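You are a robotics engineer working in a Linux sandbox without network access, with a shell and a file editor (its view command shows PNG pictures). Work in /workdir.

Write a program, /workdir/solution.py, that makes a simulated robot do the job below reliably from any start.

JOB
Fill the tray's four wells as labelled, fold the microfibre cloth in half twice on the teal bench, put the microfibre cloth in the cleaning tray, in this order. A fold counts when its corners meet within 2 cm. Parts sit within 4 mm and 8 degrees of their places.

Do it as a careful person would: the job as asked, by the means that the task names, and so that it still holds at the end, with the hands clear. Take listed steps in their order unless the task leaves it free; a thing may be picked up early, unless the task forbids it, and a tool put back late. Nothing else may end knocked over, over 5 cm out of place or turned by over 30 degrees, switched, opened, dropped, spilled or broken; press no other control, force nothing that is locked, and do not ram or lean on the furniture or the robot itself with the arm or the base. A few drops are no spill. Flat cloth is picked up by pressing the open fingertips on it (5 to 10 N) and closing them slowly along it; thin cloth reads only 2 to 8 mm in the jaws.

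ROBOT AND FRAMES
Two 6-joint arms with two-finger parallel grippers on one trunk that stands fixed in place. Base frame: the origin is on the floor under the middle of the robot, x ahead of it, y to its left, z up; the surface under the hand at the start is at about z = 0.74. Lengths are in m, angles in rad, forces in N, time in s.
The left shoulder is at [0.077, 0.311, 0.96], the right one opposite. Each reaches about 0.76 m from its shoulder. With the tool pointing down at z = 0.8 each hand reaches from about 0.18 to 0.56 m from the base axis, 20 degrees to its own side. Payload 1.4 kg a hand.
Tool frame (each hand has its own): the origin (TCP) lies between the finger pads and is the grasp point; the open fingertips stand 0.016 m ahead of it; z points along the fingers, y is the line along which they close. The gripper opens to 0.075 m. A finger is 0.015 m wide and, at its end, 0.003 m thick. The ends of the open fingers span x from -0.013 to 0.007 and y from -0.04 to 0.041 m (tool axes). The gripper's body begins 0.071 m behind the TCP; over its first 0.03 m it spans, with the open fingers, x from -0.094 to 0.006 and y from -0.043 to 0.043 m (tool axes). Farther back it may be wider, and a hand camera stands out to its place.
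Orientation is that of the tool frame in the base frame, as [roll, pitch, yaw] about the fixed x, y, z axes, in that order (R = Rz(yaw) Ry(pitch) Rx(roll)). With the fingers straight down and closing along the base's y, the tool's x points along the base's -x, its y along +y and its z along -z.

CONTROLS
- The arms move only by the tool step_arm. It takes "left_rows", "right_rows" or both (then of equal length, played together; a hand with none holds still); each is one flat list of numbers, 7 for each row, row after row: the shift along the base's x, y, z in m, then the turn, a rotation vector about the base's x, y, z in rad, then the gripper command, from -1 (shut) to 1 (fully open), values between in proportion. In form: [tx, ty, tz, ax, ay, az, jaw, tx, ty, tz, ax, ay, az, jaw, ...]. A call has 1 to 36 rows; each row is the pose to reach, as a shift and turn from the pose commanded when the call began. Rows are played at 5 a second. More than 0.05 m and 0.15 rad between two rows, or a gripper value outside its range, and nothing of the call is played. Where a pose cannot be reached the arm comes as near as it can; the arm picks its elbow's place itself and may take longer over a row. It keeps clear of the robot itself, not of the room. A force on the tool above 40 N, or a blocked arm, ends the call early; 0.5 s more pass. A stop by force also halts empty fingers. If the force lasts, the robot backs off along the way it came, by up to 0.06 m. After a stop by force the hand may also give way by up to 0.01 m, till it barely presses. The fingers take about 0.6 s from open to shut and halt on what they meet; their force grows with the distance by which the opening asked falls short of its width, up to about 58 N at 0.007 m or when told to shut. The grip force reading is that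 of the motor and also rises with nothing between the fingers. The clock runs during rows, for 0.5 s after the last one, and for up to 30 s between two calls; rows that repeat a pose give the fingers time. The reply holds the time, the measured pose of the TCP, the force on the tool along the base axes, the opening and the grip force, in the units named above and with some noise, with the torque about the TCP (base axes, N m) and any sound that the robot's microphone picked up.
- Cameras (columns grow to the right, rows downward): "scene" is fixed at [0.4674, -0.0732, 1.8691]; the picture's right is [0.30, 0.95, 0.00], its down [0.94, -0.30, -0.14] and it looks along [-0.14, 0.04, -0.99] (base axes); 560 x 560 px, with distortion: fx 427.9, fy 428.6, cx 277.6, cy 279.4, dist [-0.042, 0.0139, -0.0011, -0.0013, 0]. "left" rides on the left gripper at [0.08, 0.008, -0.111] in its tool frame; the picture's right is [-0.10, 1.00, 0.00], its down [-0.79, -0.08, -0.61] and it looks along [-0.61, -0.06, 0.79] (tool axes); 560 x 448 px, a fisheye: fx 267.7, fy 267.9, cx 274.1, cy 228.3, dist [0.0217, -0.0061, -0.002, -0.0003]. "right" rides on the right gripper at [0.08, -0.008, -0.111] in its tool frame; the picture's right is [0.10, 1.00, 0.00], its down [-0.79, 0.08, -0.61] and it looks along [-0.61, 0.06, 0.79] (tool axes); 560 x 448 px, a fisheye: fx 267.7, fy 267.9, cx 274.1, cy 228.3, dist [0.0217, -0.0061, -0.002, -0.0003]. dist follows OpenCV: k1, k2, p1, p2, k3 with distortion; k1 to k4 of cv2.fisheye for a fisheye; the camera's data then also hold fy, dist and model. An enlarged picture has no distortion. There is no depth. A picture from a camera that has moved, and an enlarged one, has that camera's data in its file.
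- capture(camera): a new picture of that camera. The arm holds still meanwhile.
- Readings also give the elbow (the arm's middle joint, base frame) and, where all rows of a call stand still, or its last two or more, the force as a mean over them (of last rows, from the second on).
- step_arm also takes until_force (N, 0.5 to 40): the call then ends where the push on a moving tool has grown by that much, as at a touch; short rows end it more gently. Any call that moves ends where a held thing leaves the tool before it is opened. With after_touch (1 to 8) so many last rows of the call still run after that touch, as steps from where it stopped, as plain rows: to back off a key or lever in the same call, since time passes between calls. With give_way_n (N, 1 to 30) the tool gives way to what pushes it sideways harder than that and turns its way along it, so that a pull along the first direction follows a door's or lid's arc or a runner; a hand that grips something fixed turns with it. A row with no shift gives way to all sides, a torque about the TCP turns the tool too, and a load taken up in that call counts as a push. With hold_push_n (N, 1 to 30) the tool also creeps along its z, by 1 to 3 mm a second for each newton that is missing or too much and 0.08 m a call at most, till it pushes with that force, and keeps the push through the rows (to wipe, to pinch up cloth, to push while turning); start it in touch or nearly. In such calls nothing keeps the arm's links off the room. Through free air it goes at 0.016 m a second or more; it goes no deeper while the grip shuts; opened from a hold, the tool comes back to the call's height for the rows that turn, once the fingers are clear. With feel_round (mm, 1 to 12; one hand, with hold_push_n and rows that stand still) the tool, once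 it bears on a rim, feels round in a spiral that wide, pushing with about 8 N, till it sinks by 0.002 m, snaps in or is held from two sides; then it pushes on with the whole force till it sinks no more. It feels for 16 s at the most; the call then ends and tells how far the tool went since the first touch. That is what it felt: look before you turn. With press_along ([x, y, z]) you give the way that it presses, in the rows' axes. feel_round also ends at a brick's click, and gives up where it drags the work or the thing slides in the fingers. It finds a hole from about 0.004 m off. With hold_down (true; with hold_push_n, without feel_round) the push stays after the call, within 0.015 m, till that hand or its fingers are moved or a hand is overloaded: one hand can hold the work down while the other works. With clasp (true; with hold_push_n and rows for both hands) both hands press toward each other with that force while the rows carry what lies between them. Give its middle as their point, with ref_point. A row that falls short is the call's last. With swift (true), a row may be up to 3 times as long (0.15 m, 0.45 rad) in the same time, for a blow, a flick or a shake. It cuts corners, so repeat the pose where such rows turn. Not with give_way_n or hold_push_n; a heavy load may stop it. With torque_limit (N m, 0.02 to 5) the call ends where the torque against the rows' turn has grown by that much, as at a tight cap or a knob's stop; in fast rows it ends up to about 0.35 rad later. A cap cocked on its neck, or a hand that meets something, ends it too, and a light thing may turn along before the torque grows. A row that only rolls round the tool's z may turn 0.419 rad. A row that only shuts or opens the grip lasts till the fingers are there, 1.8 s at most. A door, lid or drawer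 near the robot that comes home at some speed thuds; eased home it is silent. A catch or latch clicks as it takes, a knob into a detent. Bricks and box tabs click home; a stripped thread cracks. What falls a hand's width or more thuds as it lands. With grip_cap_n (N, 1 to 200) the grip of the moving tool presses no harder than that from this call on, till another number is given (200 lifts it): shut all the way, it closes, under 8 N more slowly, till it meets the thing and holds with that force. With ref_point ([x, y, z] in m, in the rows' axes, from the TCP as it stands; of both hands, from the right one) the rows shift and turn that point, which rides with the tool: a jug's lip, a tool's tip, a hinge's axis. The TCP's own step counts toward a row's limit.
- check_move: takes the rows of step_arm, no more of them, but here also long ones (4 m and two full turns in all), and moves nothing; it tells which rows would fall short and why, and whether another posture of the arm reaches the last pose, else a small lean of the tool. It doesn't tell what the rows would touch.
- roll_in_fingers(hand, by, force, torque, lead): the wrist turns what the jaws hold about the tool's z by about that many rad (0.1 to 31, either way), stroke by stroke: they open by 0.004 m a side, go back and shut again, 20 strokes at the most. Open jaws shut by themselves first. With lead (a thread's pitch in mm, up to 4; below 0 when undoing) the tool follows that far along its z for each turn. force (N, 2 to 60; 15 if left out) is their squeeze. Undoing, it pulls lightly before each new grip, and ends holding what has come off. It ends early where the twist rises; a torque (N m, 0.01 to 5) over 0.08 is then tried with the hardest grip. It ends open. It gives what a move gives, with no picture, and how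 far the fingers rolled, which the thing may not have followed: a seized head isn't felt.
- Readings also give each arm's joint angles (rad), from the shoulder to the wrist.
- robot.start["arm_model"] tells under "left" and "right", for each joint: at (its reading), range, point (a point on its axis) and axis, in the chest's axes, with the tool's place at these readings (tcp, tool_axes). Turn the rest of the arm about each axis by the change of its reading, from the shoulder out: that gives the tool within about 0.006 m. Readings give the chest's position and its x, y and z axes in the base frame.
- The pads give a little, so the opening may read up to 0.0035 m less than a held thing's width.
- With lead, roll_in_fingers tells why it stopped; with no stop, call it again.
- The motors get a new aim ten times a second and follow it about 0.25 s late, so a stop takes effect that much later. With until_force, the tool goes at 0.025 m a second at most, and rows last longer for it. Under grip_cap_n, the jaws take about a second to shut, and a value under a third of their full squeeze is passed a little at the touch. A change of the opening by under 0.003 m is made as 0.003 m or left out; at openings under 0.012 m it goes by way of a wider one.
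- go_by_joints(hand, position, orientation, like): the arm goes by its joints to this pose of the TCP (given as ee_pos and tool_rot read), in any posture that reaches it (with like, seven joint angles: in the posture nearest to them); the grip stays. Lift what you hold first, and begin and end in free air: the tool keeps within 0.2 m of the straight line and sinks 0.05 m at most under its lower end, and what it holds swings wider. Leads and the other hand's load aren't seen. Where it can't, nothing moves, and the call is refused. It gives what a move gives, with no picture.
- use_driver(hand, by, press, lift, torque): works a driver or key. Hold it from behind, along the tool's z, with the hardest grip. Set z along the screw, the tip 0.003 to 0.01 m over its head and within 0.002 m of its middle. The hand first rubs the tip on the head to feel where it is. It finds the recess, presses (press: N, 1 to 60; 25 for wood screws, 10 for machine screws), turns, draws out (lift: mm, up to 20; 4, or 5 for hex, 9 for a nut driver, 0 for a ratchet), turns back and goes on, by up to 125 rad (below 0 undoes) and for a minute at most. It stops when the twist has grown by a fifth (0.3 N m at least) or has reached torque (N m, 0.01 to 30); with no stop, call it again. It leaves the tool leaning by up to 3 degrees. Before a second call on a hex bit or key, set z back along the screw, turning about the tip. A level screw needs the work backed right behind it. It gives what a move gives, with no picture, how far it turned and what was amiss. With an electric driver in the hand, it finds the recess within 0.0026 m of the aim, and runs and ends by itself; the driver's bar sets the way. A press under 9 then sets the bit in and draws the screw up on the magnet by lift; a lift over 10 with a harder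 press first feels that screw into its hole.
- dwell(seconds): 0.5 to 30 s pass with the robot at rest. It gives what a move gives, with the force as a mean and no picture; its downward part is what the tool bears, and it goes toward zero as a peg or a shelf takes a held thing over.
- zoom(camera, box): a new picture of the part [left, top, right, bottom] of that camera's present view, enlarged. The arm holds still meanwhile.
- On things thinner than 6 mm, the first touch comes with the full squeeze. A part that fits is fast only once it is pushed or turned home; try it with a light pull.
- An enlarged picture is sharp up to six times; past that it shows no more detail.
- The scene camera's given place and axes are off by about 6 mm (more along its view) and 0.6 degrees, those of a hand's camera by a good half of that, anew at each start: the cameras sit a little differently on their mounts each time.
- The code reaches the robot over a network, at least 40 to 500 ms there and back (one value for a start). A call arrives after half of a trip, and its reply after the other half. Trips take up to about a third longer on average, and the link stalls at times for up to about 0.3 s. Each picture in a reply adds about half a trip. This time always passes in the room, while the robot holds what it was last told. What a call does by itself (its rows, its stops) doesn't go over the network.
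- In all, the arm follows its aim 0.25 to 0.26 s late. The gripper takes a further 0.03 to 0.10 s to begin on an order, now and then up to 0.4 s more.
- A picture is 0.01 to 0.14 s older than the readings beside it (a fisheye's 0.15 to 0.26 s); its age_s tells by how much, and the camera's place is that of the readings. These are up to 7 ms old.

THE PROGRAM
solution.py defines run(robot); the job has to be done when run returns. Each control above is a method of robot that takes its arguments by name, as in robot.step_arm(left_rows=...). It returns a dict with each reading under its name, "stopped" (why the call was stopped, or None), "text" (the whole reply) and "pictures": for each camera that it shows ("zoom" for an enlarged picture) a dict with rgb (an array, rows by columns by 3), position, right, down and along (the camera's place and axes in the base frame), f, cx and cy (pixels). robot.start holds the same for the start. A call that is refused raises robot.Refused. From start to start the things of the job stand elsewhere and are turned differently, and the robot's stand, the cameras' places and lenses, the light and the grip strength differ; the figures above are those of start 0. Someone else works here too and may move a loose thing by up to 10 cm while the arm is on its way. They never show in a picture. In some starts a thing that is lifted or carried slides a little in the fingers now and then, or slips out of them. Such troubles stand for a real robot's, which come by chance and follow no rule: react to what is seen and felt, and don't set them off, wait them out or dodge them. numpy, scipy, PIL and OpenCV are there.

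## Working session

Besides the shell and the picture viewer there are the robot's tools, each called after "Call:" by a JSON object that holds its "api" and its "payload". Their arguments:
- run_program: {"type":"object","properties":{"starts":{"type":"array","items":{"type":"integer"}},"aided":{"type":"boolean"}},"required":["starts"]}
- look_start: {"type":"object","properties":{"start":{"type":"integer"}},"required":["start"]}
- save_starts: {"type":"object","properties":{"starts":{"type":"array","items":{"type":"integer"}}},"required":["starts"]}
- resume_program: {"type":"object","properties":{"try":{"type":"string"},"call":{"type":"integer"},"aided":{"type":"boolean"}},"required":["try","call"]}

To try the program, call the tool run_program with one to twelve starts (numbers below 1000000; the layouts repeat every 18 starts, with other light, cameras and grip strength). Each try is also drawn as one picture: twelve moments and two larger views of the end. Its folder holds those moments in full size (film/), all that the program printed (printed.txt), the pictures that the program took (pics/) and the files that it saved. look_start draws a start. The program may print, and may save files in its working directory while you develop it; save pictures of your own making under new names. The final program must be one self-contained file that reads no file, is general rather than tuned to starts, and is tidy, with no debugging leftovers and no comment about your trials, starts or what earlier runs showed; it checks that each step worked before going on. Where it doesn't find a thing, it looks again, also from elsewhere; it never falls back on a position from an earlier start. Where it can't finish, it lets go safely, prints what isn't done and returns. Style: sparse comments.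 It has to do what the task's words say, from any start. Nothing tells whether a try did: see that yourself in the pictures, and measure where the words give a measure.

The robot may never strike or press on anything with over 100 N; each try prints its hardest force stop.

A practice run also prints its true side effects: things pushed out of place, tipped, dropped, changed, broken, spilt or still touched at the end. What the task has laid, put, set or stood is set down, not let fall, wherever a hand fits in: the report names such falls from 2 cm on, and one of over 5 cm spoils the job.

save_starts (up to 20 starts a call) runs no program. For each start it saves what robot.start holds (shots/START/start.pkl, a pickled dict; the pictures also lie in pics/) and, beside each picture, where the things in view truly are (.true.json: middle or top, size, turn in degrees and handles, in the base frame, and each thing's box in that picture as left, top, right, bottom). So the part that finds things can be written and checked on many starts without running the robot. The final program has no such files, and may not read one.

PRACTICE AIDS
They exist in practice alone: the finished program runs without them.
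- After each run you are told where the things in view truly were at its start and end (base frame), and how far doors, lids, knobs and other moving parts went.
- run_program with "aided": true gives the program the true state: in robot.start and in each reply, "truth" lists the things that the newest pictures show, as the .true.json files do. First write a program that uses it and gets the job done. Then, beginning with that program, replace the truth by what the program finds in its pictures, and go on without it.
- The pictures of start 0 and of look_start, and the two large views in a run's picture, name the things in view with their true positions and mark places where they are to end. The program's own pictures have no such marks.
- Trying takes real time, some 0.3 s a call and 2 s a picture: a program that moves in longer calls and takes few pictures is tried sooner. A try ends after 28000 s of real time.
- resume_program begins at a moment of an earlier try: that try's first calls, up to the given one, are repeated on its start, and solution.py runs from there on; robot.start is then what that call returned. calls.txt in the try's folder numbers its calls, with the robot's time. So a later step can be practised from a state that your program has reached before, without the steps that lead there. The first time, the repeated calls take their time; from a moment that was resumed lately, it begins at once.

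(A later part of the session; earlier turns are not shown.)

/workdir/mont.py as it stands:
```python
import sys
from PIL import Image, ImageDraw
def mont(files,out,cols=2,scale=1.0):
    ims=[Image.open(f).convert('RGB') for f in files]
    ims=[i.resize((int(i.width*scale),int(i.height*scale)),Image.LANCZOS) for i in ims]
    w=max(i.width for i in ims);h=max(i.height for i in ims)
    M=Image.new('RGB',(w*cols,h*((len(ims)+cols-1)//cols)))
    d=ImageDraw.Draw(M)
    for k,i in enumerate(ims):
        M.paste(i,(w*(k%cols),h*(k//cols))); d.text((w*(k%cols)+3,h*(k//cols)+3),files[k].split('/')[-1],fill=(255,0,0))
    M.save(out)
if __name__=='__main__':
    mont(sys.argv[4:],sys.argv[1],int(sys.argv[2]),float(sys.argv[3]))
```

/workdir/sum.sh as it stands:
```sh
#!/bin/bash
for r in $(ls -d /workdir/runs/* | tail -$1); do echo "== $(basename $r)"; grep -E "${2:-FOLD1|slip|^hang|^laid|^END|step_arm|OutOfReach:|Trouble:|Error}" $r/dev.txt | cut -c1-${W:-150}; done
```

Call:
{"api": "resume_program", "payload": {"try": "036_start173", "call": 56, "aided": true}}

```text
start 173: the program ran to its end; ended at 175 s after 28 calls; force stops 0; side effects: none; picture: runs/095_start173/film.png
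truly, at the start (base frame, m): air blower middle [0.444, 0.444, 0.792], turned -100.0 degrees; screen cleaner middle [0.265, 0.491, 0.794], turned -112.0 degrees; dust brush middle [0.248, 0.429, 0.781], turned -83.0 degrees; swab tube middle [0.235, 0.329, 0.779], turned -120.0 degrees; microfibre cloth middle [0.398, 0.103, 0.742], its own corners [[0.239, 0.259, 0.741], [0.239, -0.054, 0.741], [0.558, -0.049, 0.741], [0.554, 0.256, 0.741]], 96% lying open; teal bench top [0.498, -0.225, 0.74], turned -90.0 degrees; tray top [0.313, -0.215, 0.744], turned -90.0 degrees; cleaning tray middle [0.35, -0.215, 0.754], turned -90.0 degrees
truly, at the end (base frame, m): air blower middle [0.444, 0.444, 0.792], turned -100.0 degrees; screen cleaner middle [0.265, 0.491, 0.794], turned -112.0 degrees; dust brush middle [0.248, 0.429, 0.781], turned -83.0 degrees; swab tube middle [0.235, 0.329, 0.779], turned -120.0 degrees; microfibre cloth middle [0.42, 0.079, 0.745], its own corners [[0.518, 0.12, 0.741], [0.494, 0.152, 0.742], [0.495, 0.156, 0.742], [0.492, 0.146, 0.741]], 28% lying open; teal bench top [0.498, -0.225, 0.74], turned -90.0 degrees; tray top [0.313, -0.215, 0.744], turned -90.0 degrees; bridge bar middle [0.214, -0.615, 0.745], turned -90.0 degrees; thumb nut middle [0.27, -0.615, 0.747], turned 0.0 degrees; white phone middle [0.283, -0.49, 0.745], turned -90.0 degrees; thumb nut middle [0.328, -0.615, 0.747], turned 0.0 degrees; pressure plate middle [0.283, -0.74, 0.748], turned -90.0 degrees; green pad middle [0.423, -0.45, 0.744], turned 0.0 degrees; red pad middle [0.423, -0.78, 0.744], turned 0.0 degrees
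```

Call:
{"api": "resume_program", "payload": {"try": "036_start172", "call": 54, "aided": true}}

```text
start 172: the program ran to its end; ended at 142 s after 28 calls; force stops 0; side effects: none; picture: runs/096_start172/film.png
truly, at the start (base frame, m): air blower middle [0.205, 0.399, 0.792], turned -126.0 degrees; screen cleaner middle [0.426, 0.351, 0.794], turned -79.0 degrees; dust brush middle [0.328, 0.337, 0.781], turned 8.0 degrees; swab tube middle [0.248, 0.232, 0.779], turned -112.0 degrees; microfibre cloth middle [0.441, 0.057, 0.742], its own corners [[0.249, 0.17, 0.741], [0.324, -0.133, 0.741], [0.633, -0.053, 0.741], [0.557, 0.242, 0.741]], 99% lying open; teal bench top [0.498, -0.275, 0.74], turned -90.0 degrees; tray top [0.313, -0.265, 0.744], turned -90.0 degrees; cleaning tray middle [0.35, -0.265, 0.754], turned -90.0 degrees
truly, at the end (base frame, m): air blower middle [0.205, 0.399, 0.792], turned -126.0 degrees; screen cleaner middle [0.426, 0.351, 0.794], turned -79.0 degrees; dust brush middle [0.328, 0.337, 0.781], turned 8.0 degrees; swab tube middle [0.248, 0.232, 0.779], turned -112.0 degrees; microfibre cloth middle [0.421, 0.084, 0.747], its own corners [[0.505, 0.151, 0.743], [0.499, 0.154, 0.745], [0.498, 0.158, 0.746], [0.494, 0.141, 0.741]], 24% lying open; teal bench top [0.498, -0.275, 0.74], turned -90.0 degrees; tray top [0.313, -0.265, 0.744], turned -90.0 degrees; bridge bar middle [0.214, -0.665, 0.745], turned -90.0 degrees; white phone middle [0.283, -0.54, 0.745], turned -90.0 degrees; thumb nut middle [0.27, -0.665, 0.747], turned 0.0 degrees; thumb nut middle [0.328, -0.665, 0.747], turned 0.0 degrees; pressure plate middle [0.283, -0.79, 0.748], turned -90.0 degrees; green pad middle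 [0.423, -0.5, 0.744], turned 0.0 degrees
```

```bash
cd /workdir; W=150 ./sum.sh 3 "."; rm -f tmp/m.png; python mont.py tmp/m.png 4 0.55 $(for r in $(ls -d runs/* | tail -3); do echo $r/z0.png $r/z1.png $r/z2.png $r/e.png; done)
```

```text
== 094_start136
PARAM 14 0.0 2 strip held B-T [ 1 -1 -2] free B-T [ 1 -4 -1]
   [10 step_arm t=127.5] ['stopped in row 2 (left hand): the held thing left the tool; the commanded pose is now the measured one']
slip [ 0. 11.] moved B,T left [23. 24.] right [21. 31.]
open 14.8 3.1 grip 2.1
slip [-1. 16.] moved B,T left [22. 22.] right [21. 35.]
CHECKPOINT g2 call 16 t 131.9
slip [-1. 21.] moved B,T left [36. 37.] right [30. 50.]
open 0.0043
END max 50 diag [ 5 -7  2  0] lat [ 14 -34   7  12] up [ 3 12  4  1]
CHECKPOINT f2 call 27 t 162.7
== 095_start173
PARAM 14 0.008 0 strip held B-T [-4 -1 -2] free B-T [-4 -1 -2]
   [11 step_arm t=139.4] ['stopped in row 1 (right hand): the held thing left the tool; the commanded pose is now the measured one']
slip [5. 0.] moved B,T left [30. 31.] right [25. 28.]
   [15 step_arm t=144.0] ['stopped in row 4 (left hand): the held thing left the tool; the commanded pose is now the measured one']
open 6.7 13.0 grip 3.0
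slip [6. 1.] moved B,T left [28. 30.] right [30. 34.]
CHECKPOINT g2 call 17 t 144.0
   [18 step_arm t=146.3] ['right hand out of reach, approached as far as the arm can: row 2 (row 2: the arm would meet the other arm; short by 0.004 m
slip [6. 0.] moved B,T left [28. 30.] right [30. 33.]
open 0.0065
   [21 step_arm t=148.3] ['right hand out of reach, approached as far as the arm can: row 1 (row 1: the arm would meet the other arm; short by 0.036 m
END max 43 diag [-4  2  5 -4] lat [-30  10  12   7] up [1 2 2 1]
CHECKPOINT f2 call 28 t 174.0
== 096_start172
PARAM 14 0.0065 0 strip held B-T [-2  2 -2] free B-T [-1 -1 -2]
slip [ 4. -1.] moved B,T left [28. 30.] right [28. 28.]
   [15 step_arm t=115.9] ['stopped in row 2 (left hand): the held thing left the tool; the commanded pose is now the measured one']
open 6.2 3.6 grip 0.2
slip [11. -1.] moved B,T left [28. 36.] right [31. 32.]
CHECKPOINT g2 call 17 t 115.9
   [18 step_arm t=117.5] ['right hand out of reach, approached as far as the arm can: row 3 (row 3: the arm would meet the other arm; short by 0.008 m
slip [10.  0.] moved B,T left [25. 33.] right [28. 29.]
open 0.0062
   [21 step_arm t=118.6] ['right hand out of reach, approached as far as the arm can: row 1 (row 1: the arm would meet the other arm; short by 0.03 m 
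   [22 step_arm t=120.4] ['right hand out of reach, approached as far as the arm can: row 4 (row 4: the arm would meet the other arm; short by 0.028 m
END max 18 diag [  4   2   4 -11] lat [-4  2  6 -4] up [3 5 6 1]
CHECKPOINT f2 call 28 t 141.6
```

View /workdir/tmp/m.png

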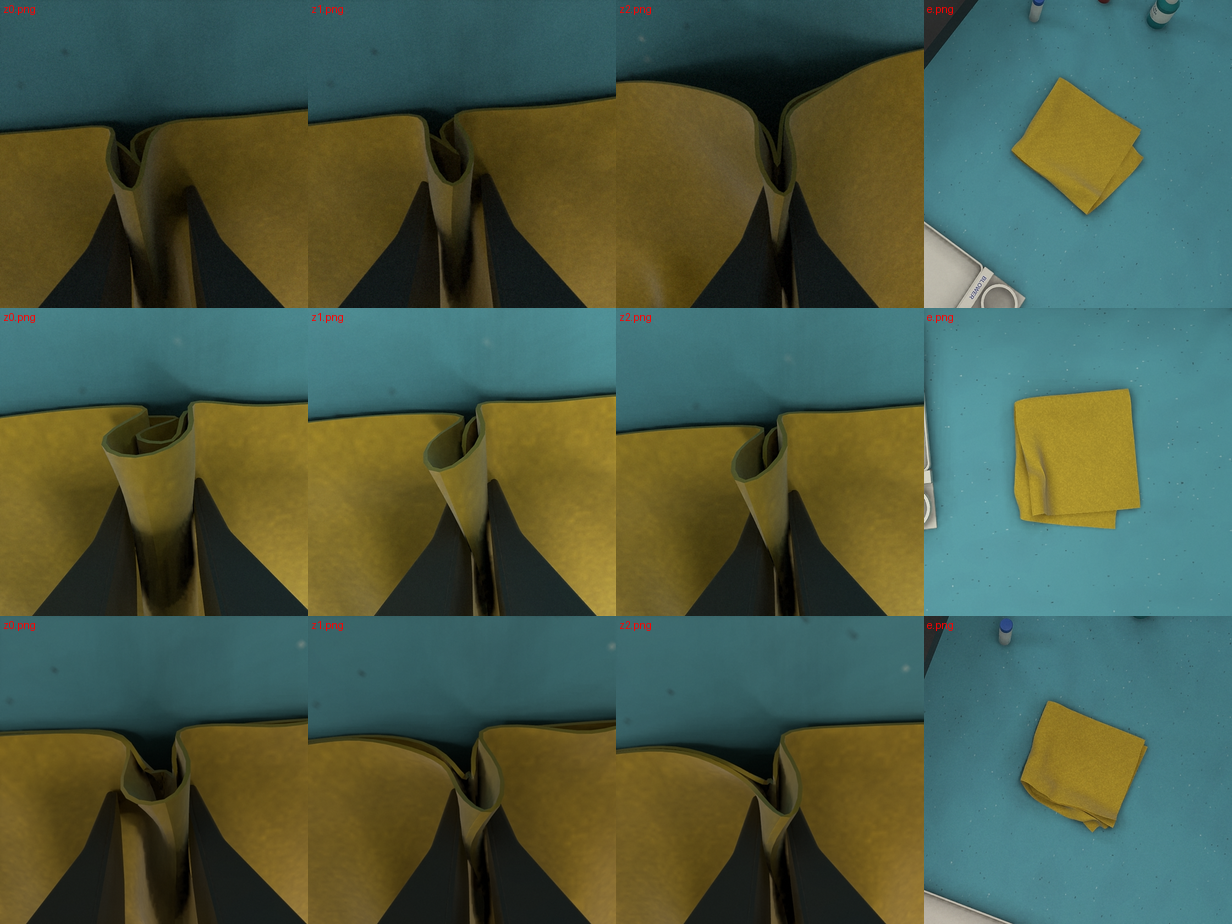

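```bash
cd /workdir && cat src/10_base.py src/20_cam.py
```

```text
"""Fill the tray's wells, fold the cloth twice and lay it in the tray.

The scene camera maps the specks in the bench top. The hand cameras find themselves
on that map, which gives each arm's joint errors; all moves are planned in true poses.
"""
import re

import cv2
import numpy as np
from scipy import ndimage
from scipy.optimize import least_squares
from scipy.spatial import cKDTree
from scipy.spatial.transform import Rotation

BENCH = 0.74
UP = np.array([0.0, 0.0, 1.0])
DOWN = np.diag([-1.0, 1.0, -1.0])
OPEN = 0.075
TIP = 0.016
JOINTS = [0, 1, 3, 4, 5, 6]


class Trouble(Exception):
    """A step that did not work."""


class OutOfReach(Trouble):
    """A move that the arm cannot make."""


# ---------------------------------------------------------------- geometry

def rot(v):
    return cv2.Rodrigues(np.asarray(v, float))[0]


def rotvec(R):
    return Rotation.from_matrix(R).as_rotvec()


def nearest_rotation(M):
    u, _, v = np.linalg.svd(np.asarray(M, float))
    return u @ v


def norm(v):
    return np.linalg.norm(v, axis=-1)


def unit(v):
    v = np.asarray(v, float)
    return v / (norm(v)[..., None] + 1e-12)


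def wrap(a):
    return (a + np.pi) % (2 * np.pi) - np.pi


def heading(a):
    return np.array([np.cos(a), np.sin(a), 0.0])


def bearing(v):
    return np.arctan2(v[1], v[0])


def at(p, z):
    return np.array([p[0], p[1], z])


def tool(yaw, tilt=0.0):
    """Fingers down, leaning by tilt toward the heading yaw, closing across it."""
    return rot([0, 0, yaw]) @ rot([0, -tilt, 0]) @ DOWN


def yaw_tilt(R):
    yaw = bearing(np.cross(R[:, 1], UP))
    return yaw, np.arctan2(R[:, 2] @ heading(yaw), -R[2, 2])


def skew(v):
    return np.cross(np.eye(3), np.asarray(v)[..., None, :])


def line(a, b, step=0.025, turn=0.1, rows=1):
    """Poses (position, rotation, opening) from after a up to b."""
    w = rotvec(b[1] @ a[1].T)
    n = int(max(rows, np.ceil(norm(b[0] - a[0]) / step), np.ceil(norm(w) / turn)))
    return [(a[0] + (b[0] - a[0]) * s, rot(w * s) @ a[1], a[2] + (b[2] - a[2]) * s)
            for s in np.arange(1, n + 1) / n]


def route(poses, **pace):
    return [p for a, b in zip(poses, poses[1:]) for p in line(a, b, **pace)]


class Chain:
    """Kinematics of one arm."""

    def __init__(self, model, chest):
        self.q0 = np.array(model['at'])[JOINTS]
        self.limits = np.array(model['range'])[JOINTS]
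        self.points = np.array(model['point'])[JOINTS] + chest
        self.axes = unit(np.array(model['axis'])[JOINTS])
        self.p0 = np.array(model['tcp']) + chest
        self.R0 = nearest_rotation(np.array(model['tool_axes']).T)

    def frames(self, q):
        R, t, points, axes = np.eye(3), np.zeros(3), [], []
        for point, axis, angle in zip(self.points, self.axes, q - self.q0):
            points.append(R @ point + t)
            axes.append(R @ axis)
            R = R @ rot(axis * angle)
            t = points[-1] - R @ point
        return R @ self.p0 + t, R @ self.R0, np.array(points), np.array(axes)

    def pose(self, q):
        return self.frames(q)[:2]

    def solve(self, p, R, q):
        """Joint angles for a pose, and how far they miss it."""
        for _ in range(30):
            now, turned, points, axes = self.frames(q)
            miss = np.r_[p - now, 0.2 * rotvec(R @ turned.T)]
            if np.abs(miss).max() < 3e-5:
                break
            J = np.vstack([np.cross(axes, now - points).T, 0.2 * axes.T])
            step = np.linalg.solve(J.T @ J + 1e-5 * np.eye(6), J.T @ miss)
            q = q + step * min(1.0, 0.4 / np.abs(step).max())
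            q[2] = max(q[2], 0.3)
        return q, norm(miss)

    def load(self, q):
        """Rough gravity torque on each joint."""
        p, _, points, axes = self.frames(q)
        centres = [points[0], (points[1] + points[2]) / 2, (points[2] + points[3]) / 2,
                   points[4], points[5], 0.7 * points[5] + 0.3 * p]
        masses = np.array([0.0, 1.2, 0.9, 0.4, 0.35, 0.7])
        levers = np.triu(np.ones((6, 6)))[..., None] * (np.array(centres) - points[:, None])
        return (axes * np.cross(masses @ levers, -9.8 * UP)).sum(1)


# ---------------------------------------------------------------- cameras

class View:
    """A picture with its camera."""

    def __init__(self, picture):
        self.rgb = picture['rgb']
        self.p = np.array(picture['position'], float)
        self.R = nearest_rotation(np.array([picture[k] for k in ('right', 'down', 'along')]).T)
        self.f = np.array([picture['f'], picture.get('fy', picture['f'])])
        self.c = np.array([picture['cx'], picture['cy']])
        self.model = picture.get('model')
        self.k = np.array(picture.get('dist', []), float)
        self.hand = None

    def _distort(self, x):
        if self.model != 'radial':
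            return x
        k, a, b = self.k, x[..., :1], x[..., 1:]
        r = np.minimum(a * a + b * b, 2.0)
        tangent = [2 * k[2] * a * b + k[3] * (r + 2 * a * a), 2 * k[3] * a * b + k[2] * (r + 2 * b * b)]
        return x * (1 + k[0] * r + k[1] * r ** 2 + k[4] * r ** 3) + np.concatenate(tangent, -1)

    def _fisheye(self, t):
        return 1 + sum(k * t ** (2 * i + 2) for i, k in enumerate(self.k))

    def project(self, points):
        X = (np.asarray(points, float) - self.p) @ self.R
        if self.model == 'fisheye':
            t = np.minimum(np.arctan2(norm(X[..., :2]), X[..., 2]), 1.6)[..., None]
            x = unit(X[..., :2]) * t * self._fisheye(t)
        else:
            x = self._distort(X[..., :2] / np.maximum(X[..., 2:], 1e-3))
        return x * self.f + self.c

    def rays(self, pixels):
        """Directions in the camera's axes."""
        d = (np.asarray(pixels, float) - self.c) / self.f
        if self.model == 'fisheye':
            t = r = norm(d)[..., None]
            for _ in range(6):
                t = r / self._fisheye(t)
            return np.concatenate([unit(d) * np.sin(t), np.cos(t)], -1)
        x = d
        for _ in range(6):
            x = x + d - self._distort(x)
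        return unit(np.concatenate([x, np.ones_like(x[..., :1])], -1))

    def ground(self, pixels, z=BENCH):
        d = self.rays(pixels) @ self.R.T
        return self.p + d * (z - self.p[2]) / np.minimum(d[..., 2:], -1e-3)

    def inside(self, pixels, margin=0):
        size = np.array(self.rgb.shape[1::-1])
        ok = ((pixels >= margin) & (pixels <= size - 1 - margin)).all(-1)
        return ok & (norm(pixels - self.c) < 285 - margin) if self.model == 'fisheye' else ok

    def box(self, points, margin=4):
        """A square zoom box round some points."""
        px = self.project(points).reshape(-1, 2)
        size = np.array(self.rgb.shape[1::-1]) - 1
        half = np.clip(np.ptp(px, axis=0).max() / 2 + margin, 35, size.min() / 2)
        mid = np.clip((px.min(0) + px.max(0)) / 2, half, size - half)
        return [int(v) for v in np.r_[mid - half, mid + half]]


def sample(image, pixels):
    flat = np.asarray(pixels, np.float32).reshape(-1, 2)
    padded = np.zeros((-(-len(flat) // 1000) * 1000, 2), np.float32)
    padded[:len(flat)] = flat
    out = cv2.remap(image, padded.reshape(-1, 1000, 2), None, cv2.INTER_LINEAR, borderMode=cv2.BORDER_REPLICATE)
    return out.reshape(len(padded), -1)[:len(flat)].reshape(np.shape(pixels)[:-1] + image.shape[2:])


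def channels(rgb, blur=3):
    return np.moveaxis(cv2.medianBlur(rgb, blur).astype(np.float32) + 2, -1, 0)


def teal(rgb):
    r, g, b = channels(rgb, 5)
    return (r < 0.82 * g) & (b > 0.75 * g) & (b < 1.4 * g) & (g > 40)


def specks(rgb, least):
    """Light and dark specks in the bench top: pixels and signed strengths."""
    bench = ndimage.binary_closing(teal(rgb), iterations=2).astype(np.uint8)
    bench = cv2.erode(bench, np.ones((11, 11), np.uint8), borderValue=0) > 0
    if bench.sum() < 500:
        return np.zeros((0, 2)), np.zeros(0)
    grey = np.log(rgb.astype(np.float32) @ np.float32([0.3, 0.4, 0.3]) + 8)
    d = cv2.GaussianBlur(grey, (0, 0), 1.1) - cv2.GaussianBlur(grey, (0, 0), 2.2)
    d /= 1.48 * np.median(np.abs(d[bench])) + 1e-6
    size = np.abs(d)
    y, x = np.nonzero(bench & (size > least) & (size >= cv2.dilate(size, np.ones((7, 7), np.uint8))))
    xx = d[y, x + 1] + d[y, x - 1] - 2 * d[y, x]
    yy = d[y + 1, x] + d[y - 1, x] - 2 * d[y, x]
    xy = (d[y + 1, x + 1] + d[y - 1, x - 1] - d[y + 1, x - 1] - d[y - 1, x + 1]) / 4
    round_ = xx * yy - xy ** 2 > 0.13 * (xx + yy) ** 2
    x, y, xx, yy = x[round_], y[round_], xx[round_], yy[round_]
    return np.c_[x - (d[y, x + 1] - d[y, x - 1]) / (2 * xx), y - (d[y + 1, x] - d[y - 1, x]) / (2 * yy)], d[y, x]


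def bench_hits(p, R, rays, pivot):
    """Where rays meet the bench, and how that follows a shift and a turn about pivot."""
    w = rays @ R.T
    fall = np.minimum(w[:, 2], -0.05)
    reach = (BENCH - p[2]) / fall
    hits = p + w * reach[:, None]
    A = np.tile(np.eye(3)[:2], (len(w), 1, 1))
    A[:, :, 2] = -w[:, :2] / fall[:, None]
    return hits[:, :2], np.concatenate([A, -A @ skew(hits - pivot)], 2), reach


def moved(p, R, x, pivot):
    return pivot + x[:3] + rot(x[3:]) @ (p - pivot), rot(x[3:]) @ R


class SpeckMap:
    """The bench's specks as the scene camera sees them."""

    def __init__(self, view):
        self.p, self.R = view.p, view.R
        self.rays, self.signs = np.zeros((0, 3)), np.zeros(0)
        self.place(self.p, self.R)

    def place(self, p, R):
        self.p, self.R = p, R
        self.xy, self.J, _ = bench_hits(p, R, self.rays, p)
        self.tree = cKDTree(np.c_[self.xy, self.signs])

    def add(self, view):
        pixels, strength = specks(view.rgb, 4.5)
        rays, signs = view.rays(pixels), np.sign(strength)
        new = self.tree.query(np.c_[bench_hits(self.p, self.R, rays, self.p)[0], signs])[0] > 0.002
        self.rays, self.signs = np.vstack([self.rays, rays[new]]), np.r_[self.signs, signs[new]]
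        self.place(self.p, self.R)

    def _search(self, hits, J, noise, signs, prior, beam=120):
        """Beam search over the pairings of specks, with a Kalman update for each."""
        X, P, score = np.zeros((1, 6)), prior[None], np.zeros(1)
        for hit, Ji, N, sign in zip(hits, J, noise, signs):
            guess = hit + X @ Ji.T
            PJ = P @ Ji.T
            S = Ji @ PJ + 2 * N
            W = np.linalg.inv(S)
            k = 24 if len(X) < beam else 6
            e = self.xy[self.tree.query(np.c_[guess, np.full(len(X), sign)], k)[1]] - guess[:, None]
            gain = np.log(6.4e-5) - 0.5 * (np.log(np.linalg.det(S))[:, None] + np.einsum('bki,bij,bkj->bk', e, W, e))
            gain = (np.c_[gain, np.full(len(X), np.log(0.4))] + score[:, None]).ravel()
            best = np.argsort(-gain)[:beam]
            b, c = np.divmod(best, k + 1)
            K = (PJ @ W)[b] * (c < k)[:, None, None]
            X = X[b] + np.einsum('bij,bj->bi', K, e[b, np.minimum(c, k - 1)])
            P, score = P[b] - K @ PJ[b].transpose(0, 2, 1), gain[best]
        return X[0], P[0], score[0]

    def locate(self, view, pivot, shift, turn):
        """The camera's true pose, its information, and how it follows the scene camera's pose."""
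        pixels, strength = specks(view.rgb, 3.8)
        if len(pixels) < 6 or len(self.xy) < 100:
            return None
        rays, signs = view.rays(pixels), np.sign(strength)
        hits, J, reach = bench_hits(view.p, view.R, rays, pivot)
        usable = (reach < 0.5) & (np.abs(J[:, :, 2]).max(1) < 3) & (self.tree.query(np.c_[hits, signs])[0] < 0.04)
        keep = [i for i in np.argsort(-np.minimum(np.abs(strength), 9) / np.sqrt(reach)) if usable[i]]
        if len(keep) < 6:
            return None
        rays, signs, hits, J, reach = rays[keep], signs[keep], hits[keep], J[keep], reach[keep]
        noise = J[:, :, :3] @ J[:, :, :3].transpose(0, 2, 1) * (reach[:, None, None] * 0.0026) ** 2
        noise += np.eye(2) * 0.0004 ** 2
        prior = np.diag(np.repeat([shift, turn], 3) ** 2)
        x, C, score = self._search(hits[:45], J[:45], noise[:45], signs[:45], prior)
        if score < (25 if turn > 0.02 else 12):
            return None
        guess = hits + J @ x
        for _ in range(5):
            match = self.tree.query(np.c_[guess, signs])[1]
            e = self.xy[match] - guess
            good = np.einsum('ni,nij,nj->n', e, np.linalg.inv(noise + J @ C @ J.transpose(0, 2, 1)), e) < 8
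            p, R = moved(view.p, view.R, x, pivot)
            hits, J, _ = bench_hits(p, R, rays, pivot + x[:3])
            JW = J[good].transpose(0, 2, 1) @ np.linalg.inv(noise[good])
            info = (JW @ J[good]).sum(0)
            C = np.linalg.inv(info + np.linalg.inv(prior))
            dx = C @ (np.einsum('nij,nj->i', JW, (self.xy[match] - hits)[good]) - np.linalg.solve(prior, x))
            x = np.r_[x[:3] + dx[:3], rotvec(rot(dx[3:]) @ rot(x[3:]))]
            guess = hits + J @ dx
        if good.sum() < 8:
            return None
        return moved(view.p, view.R, x, pivot), C, C @ (JW @ self.J[match[good]]).sum(0)
```

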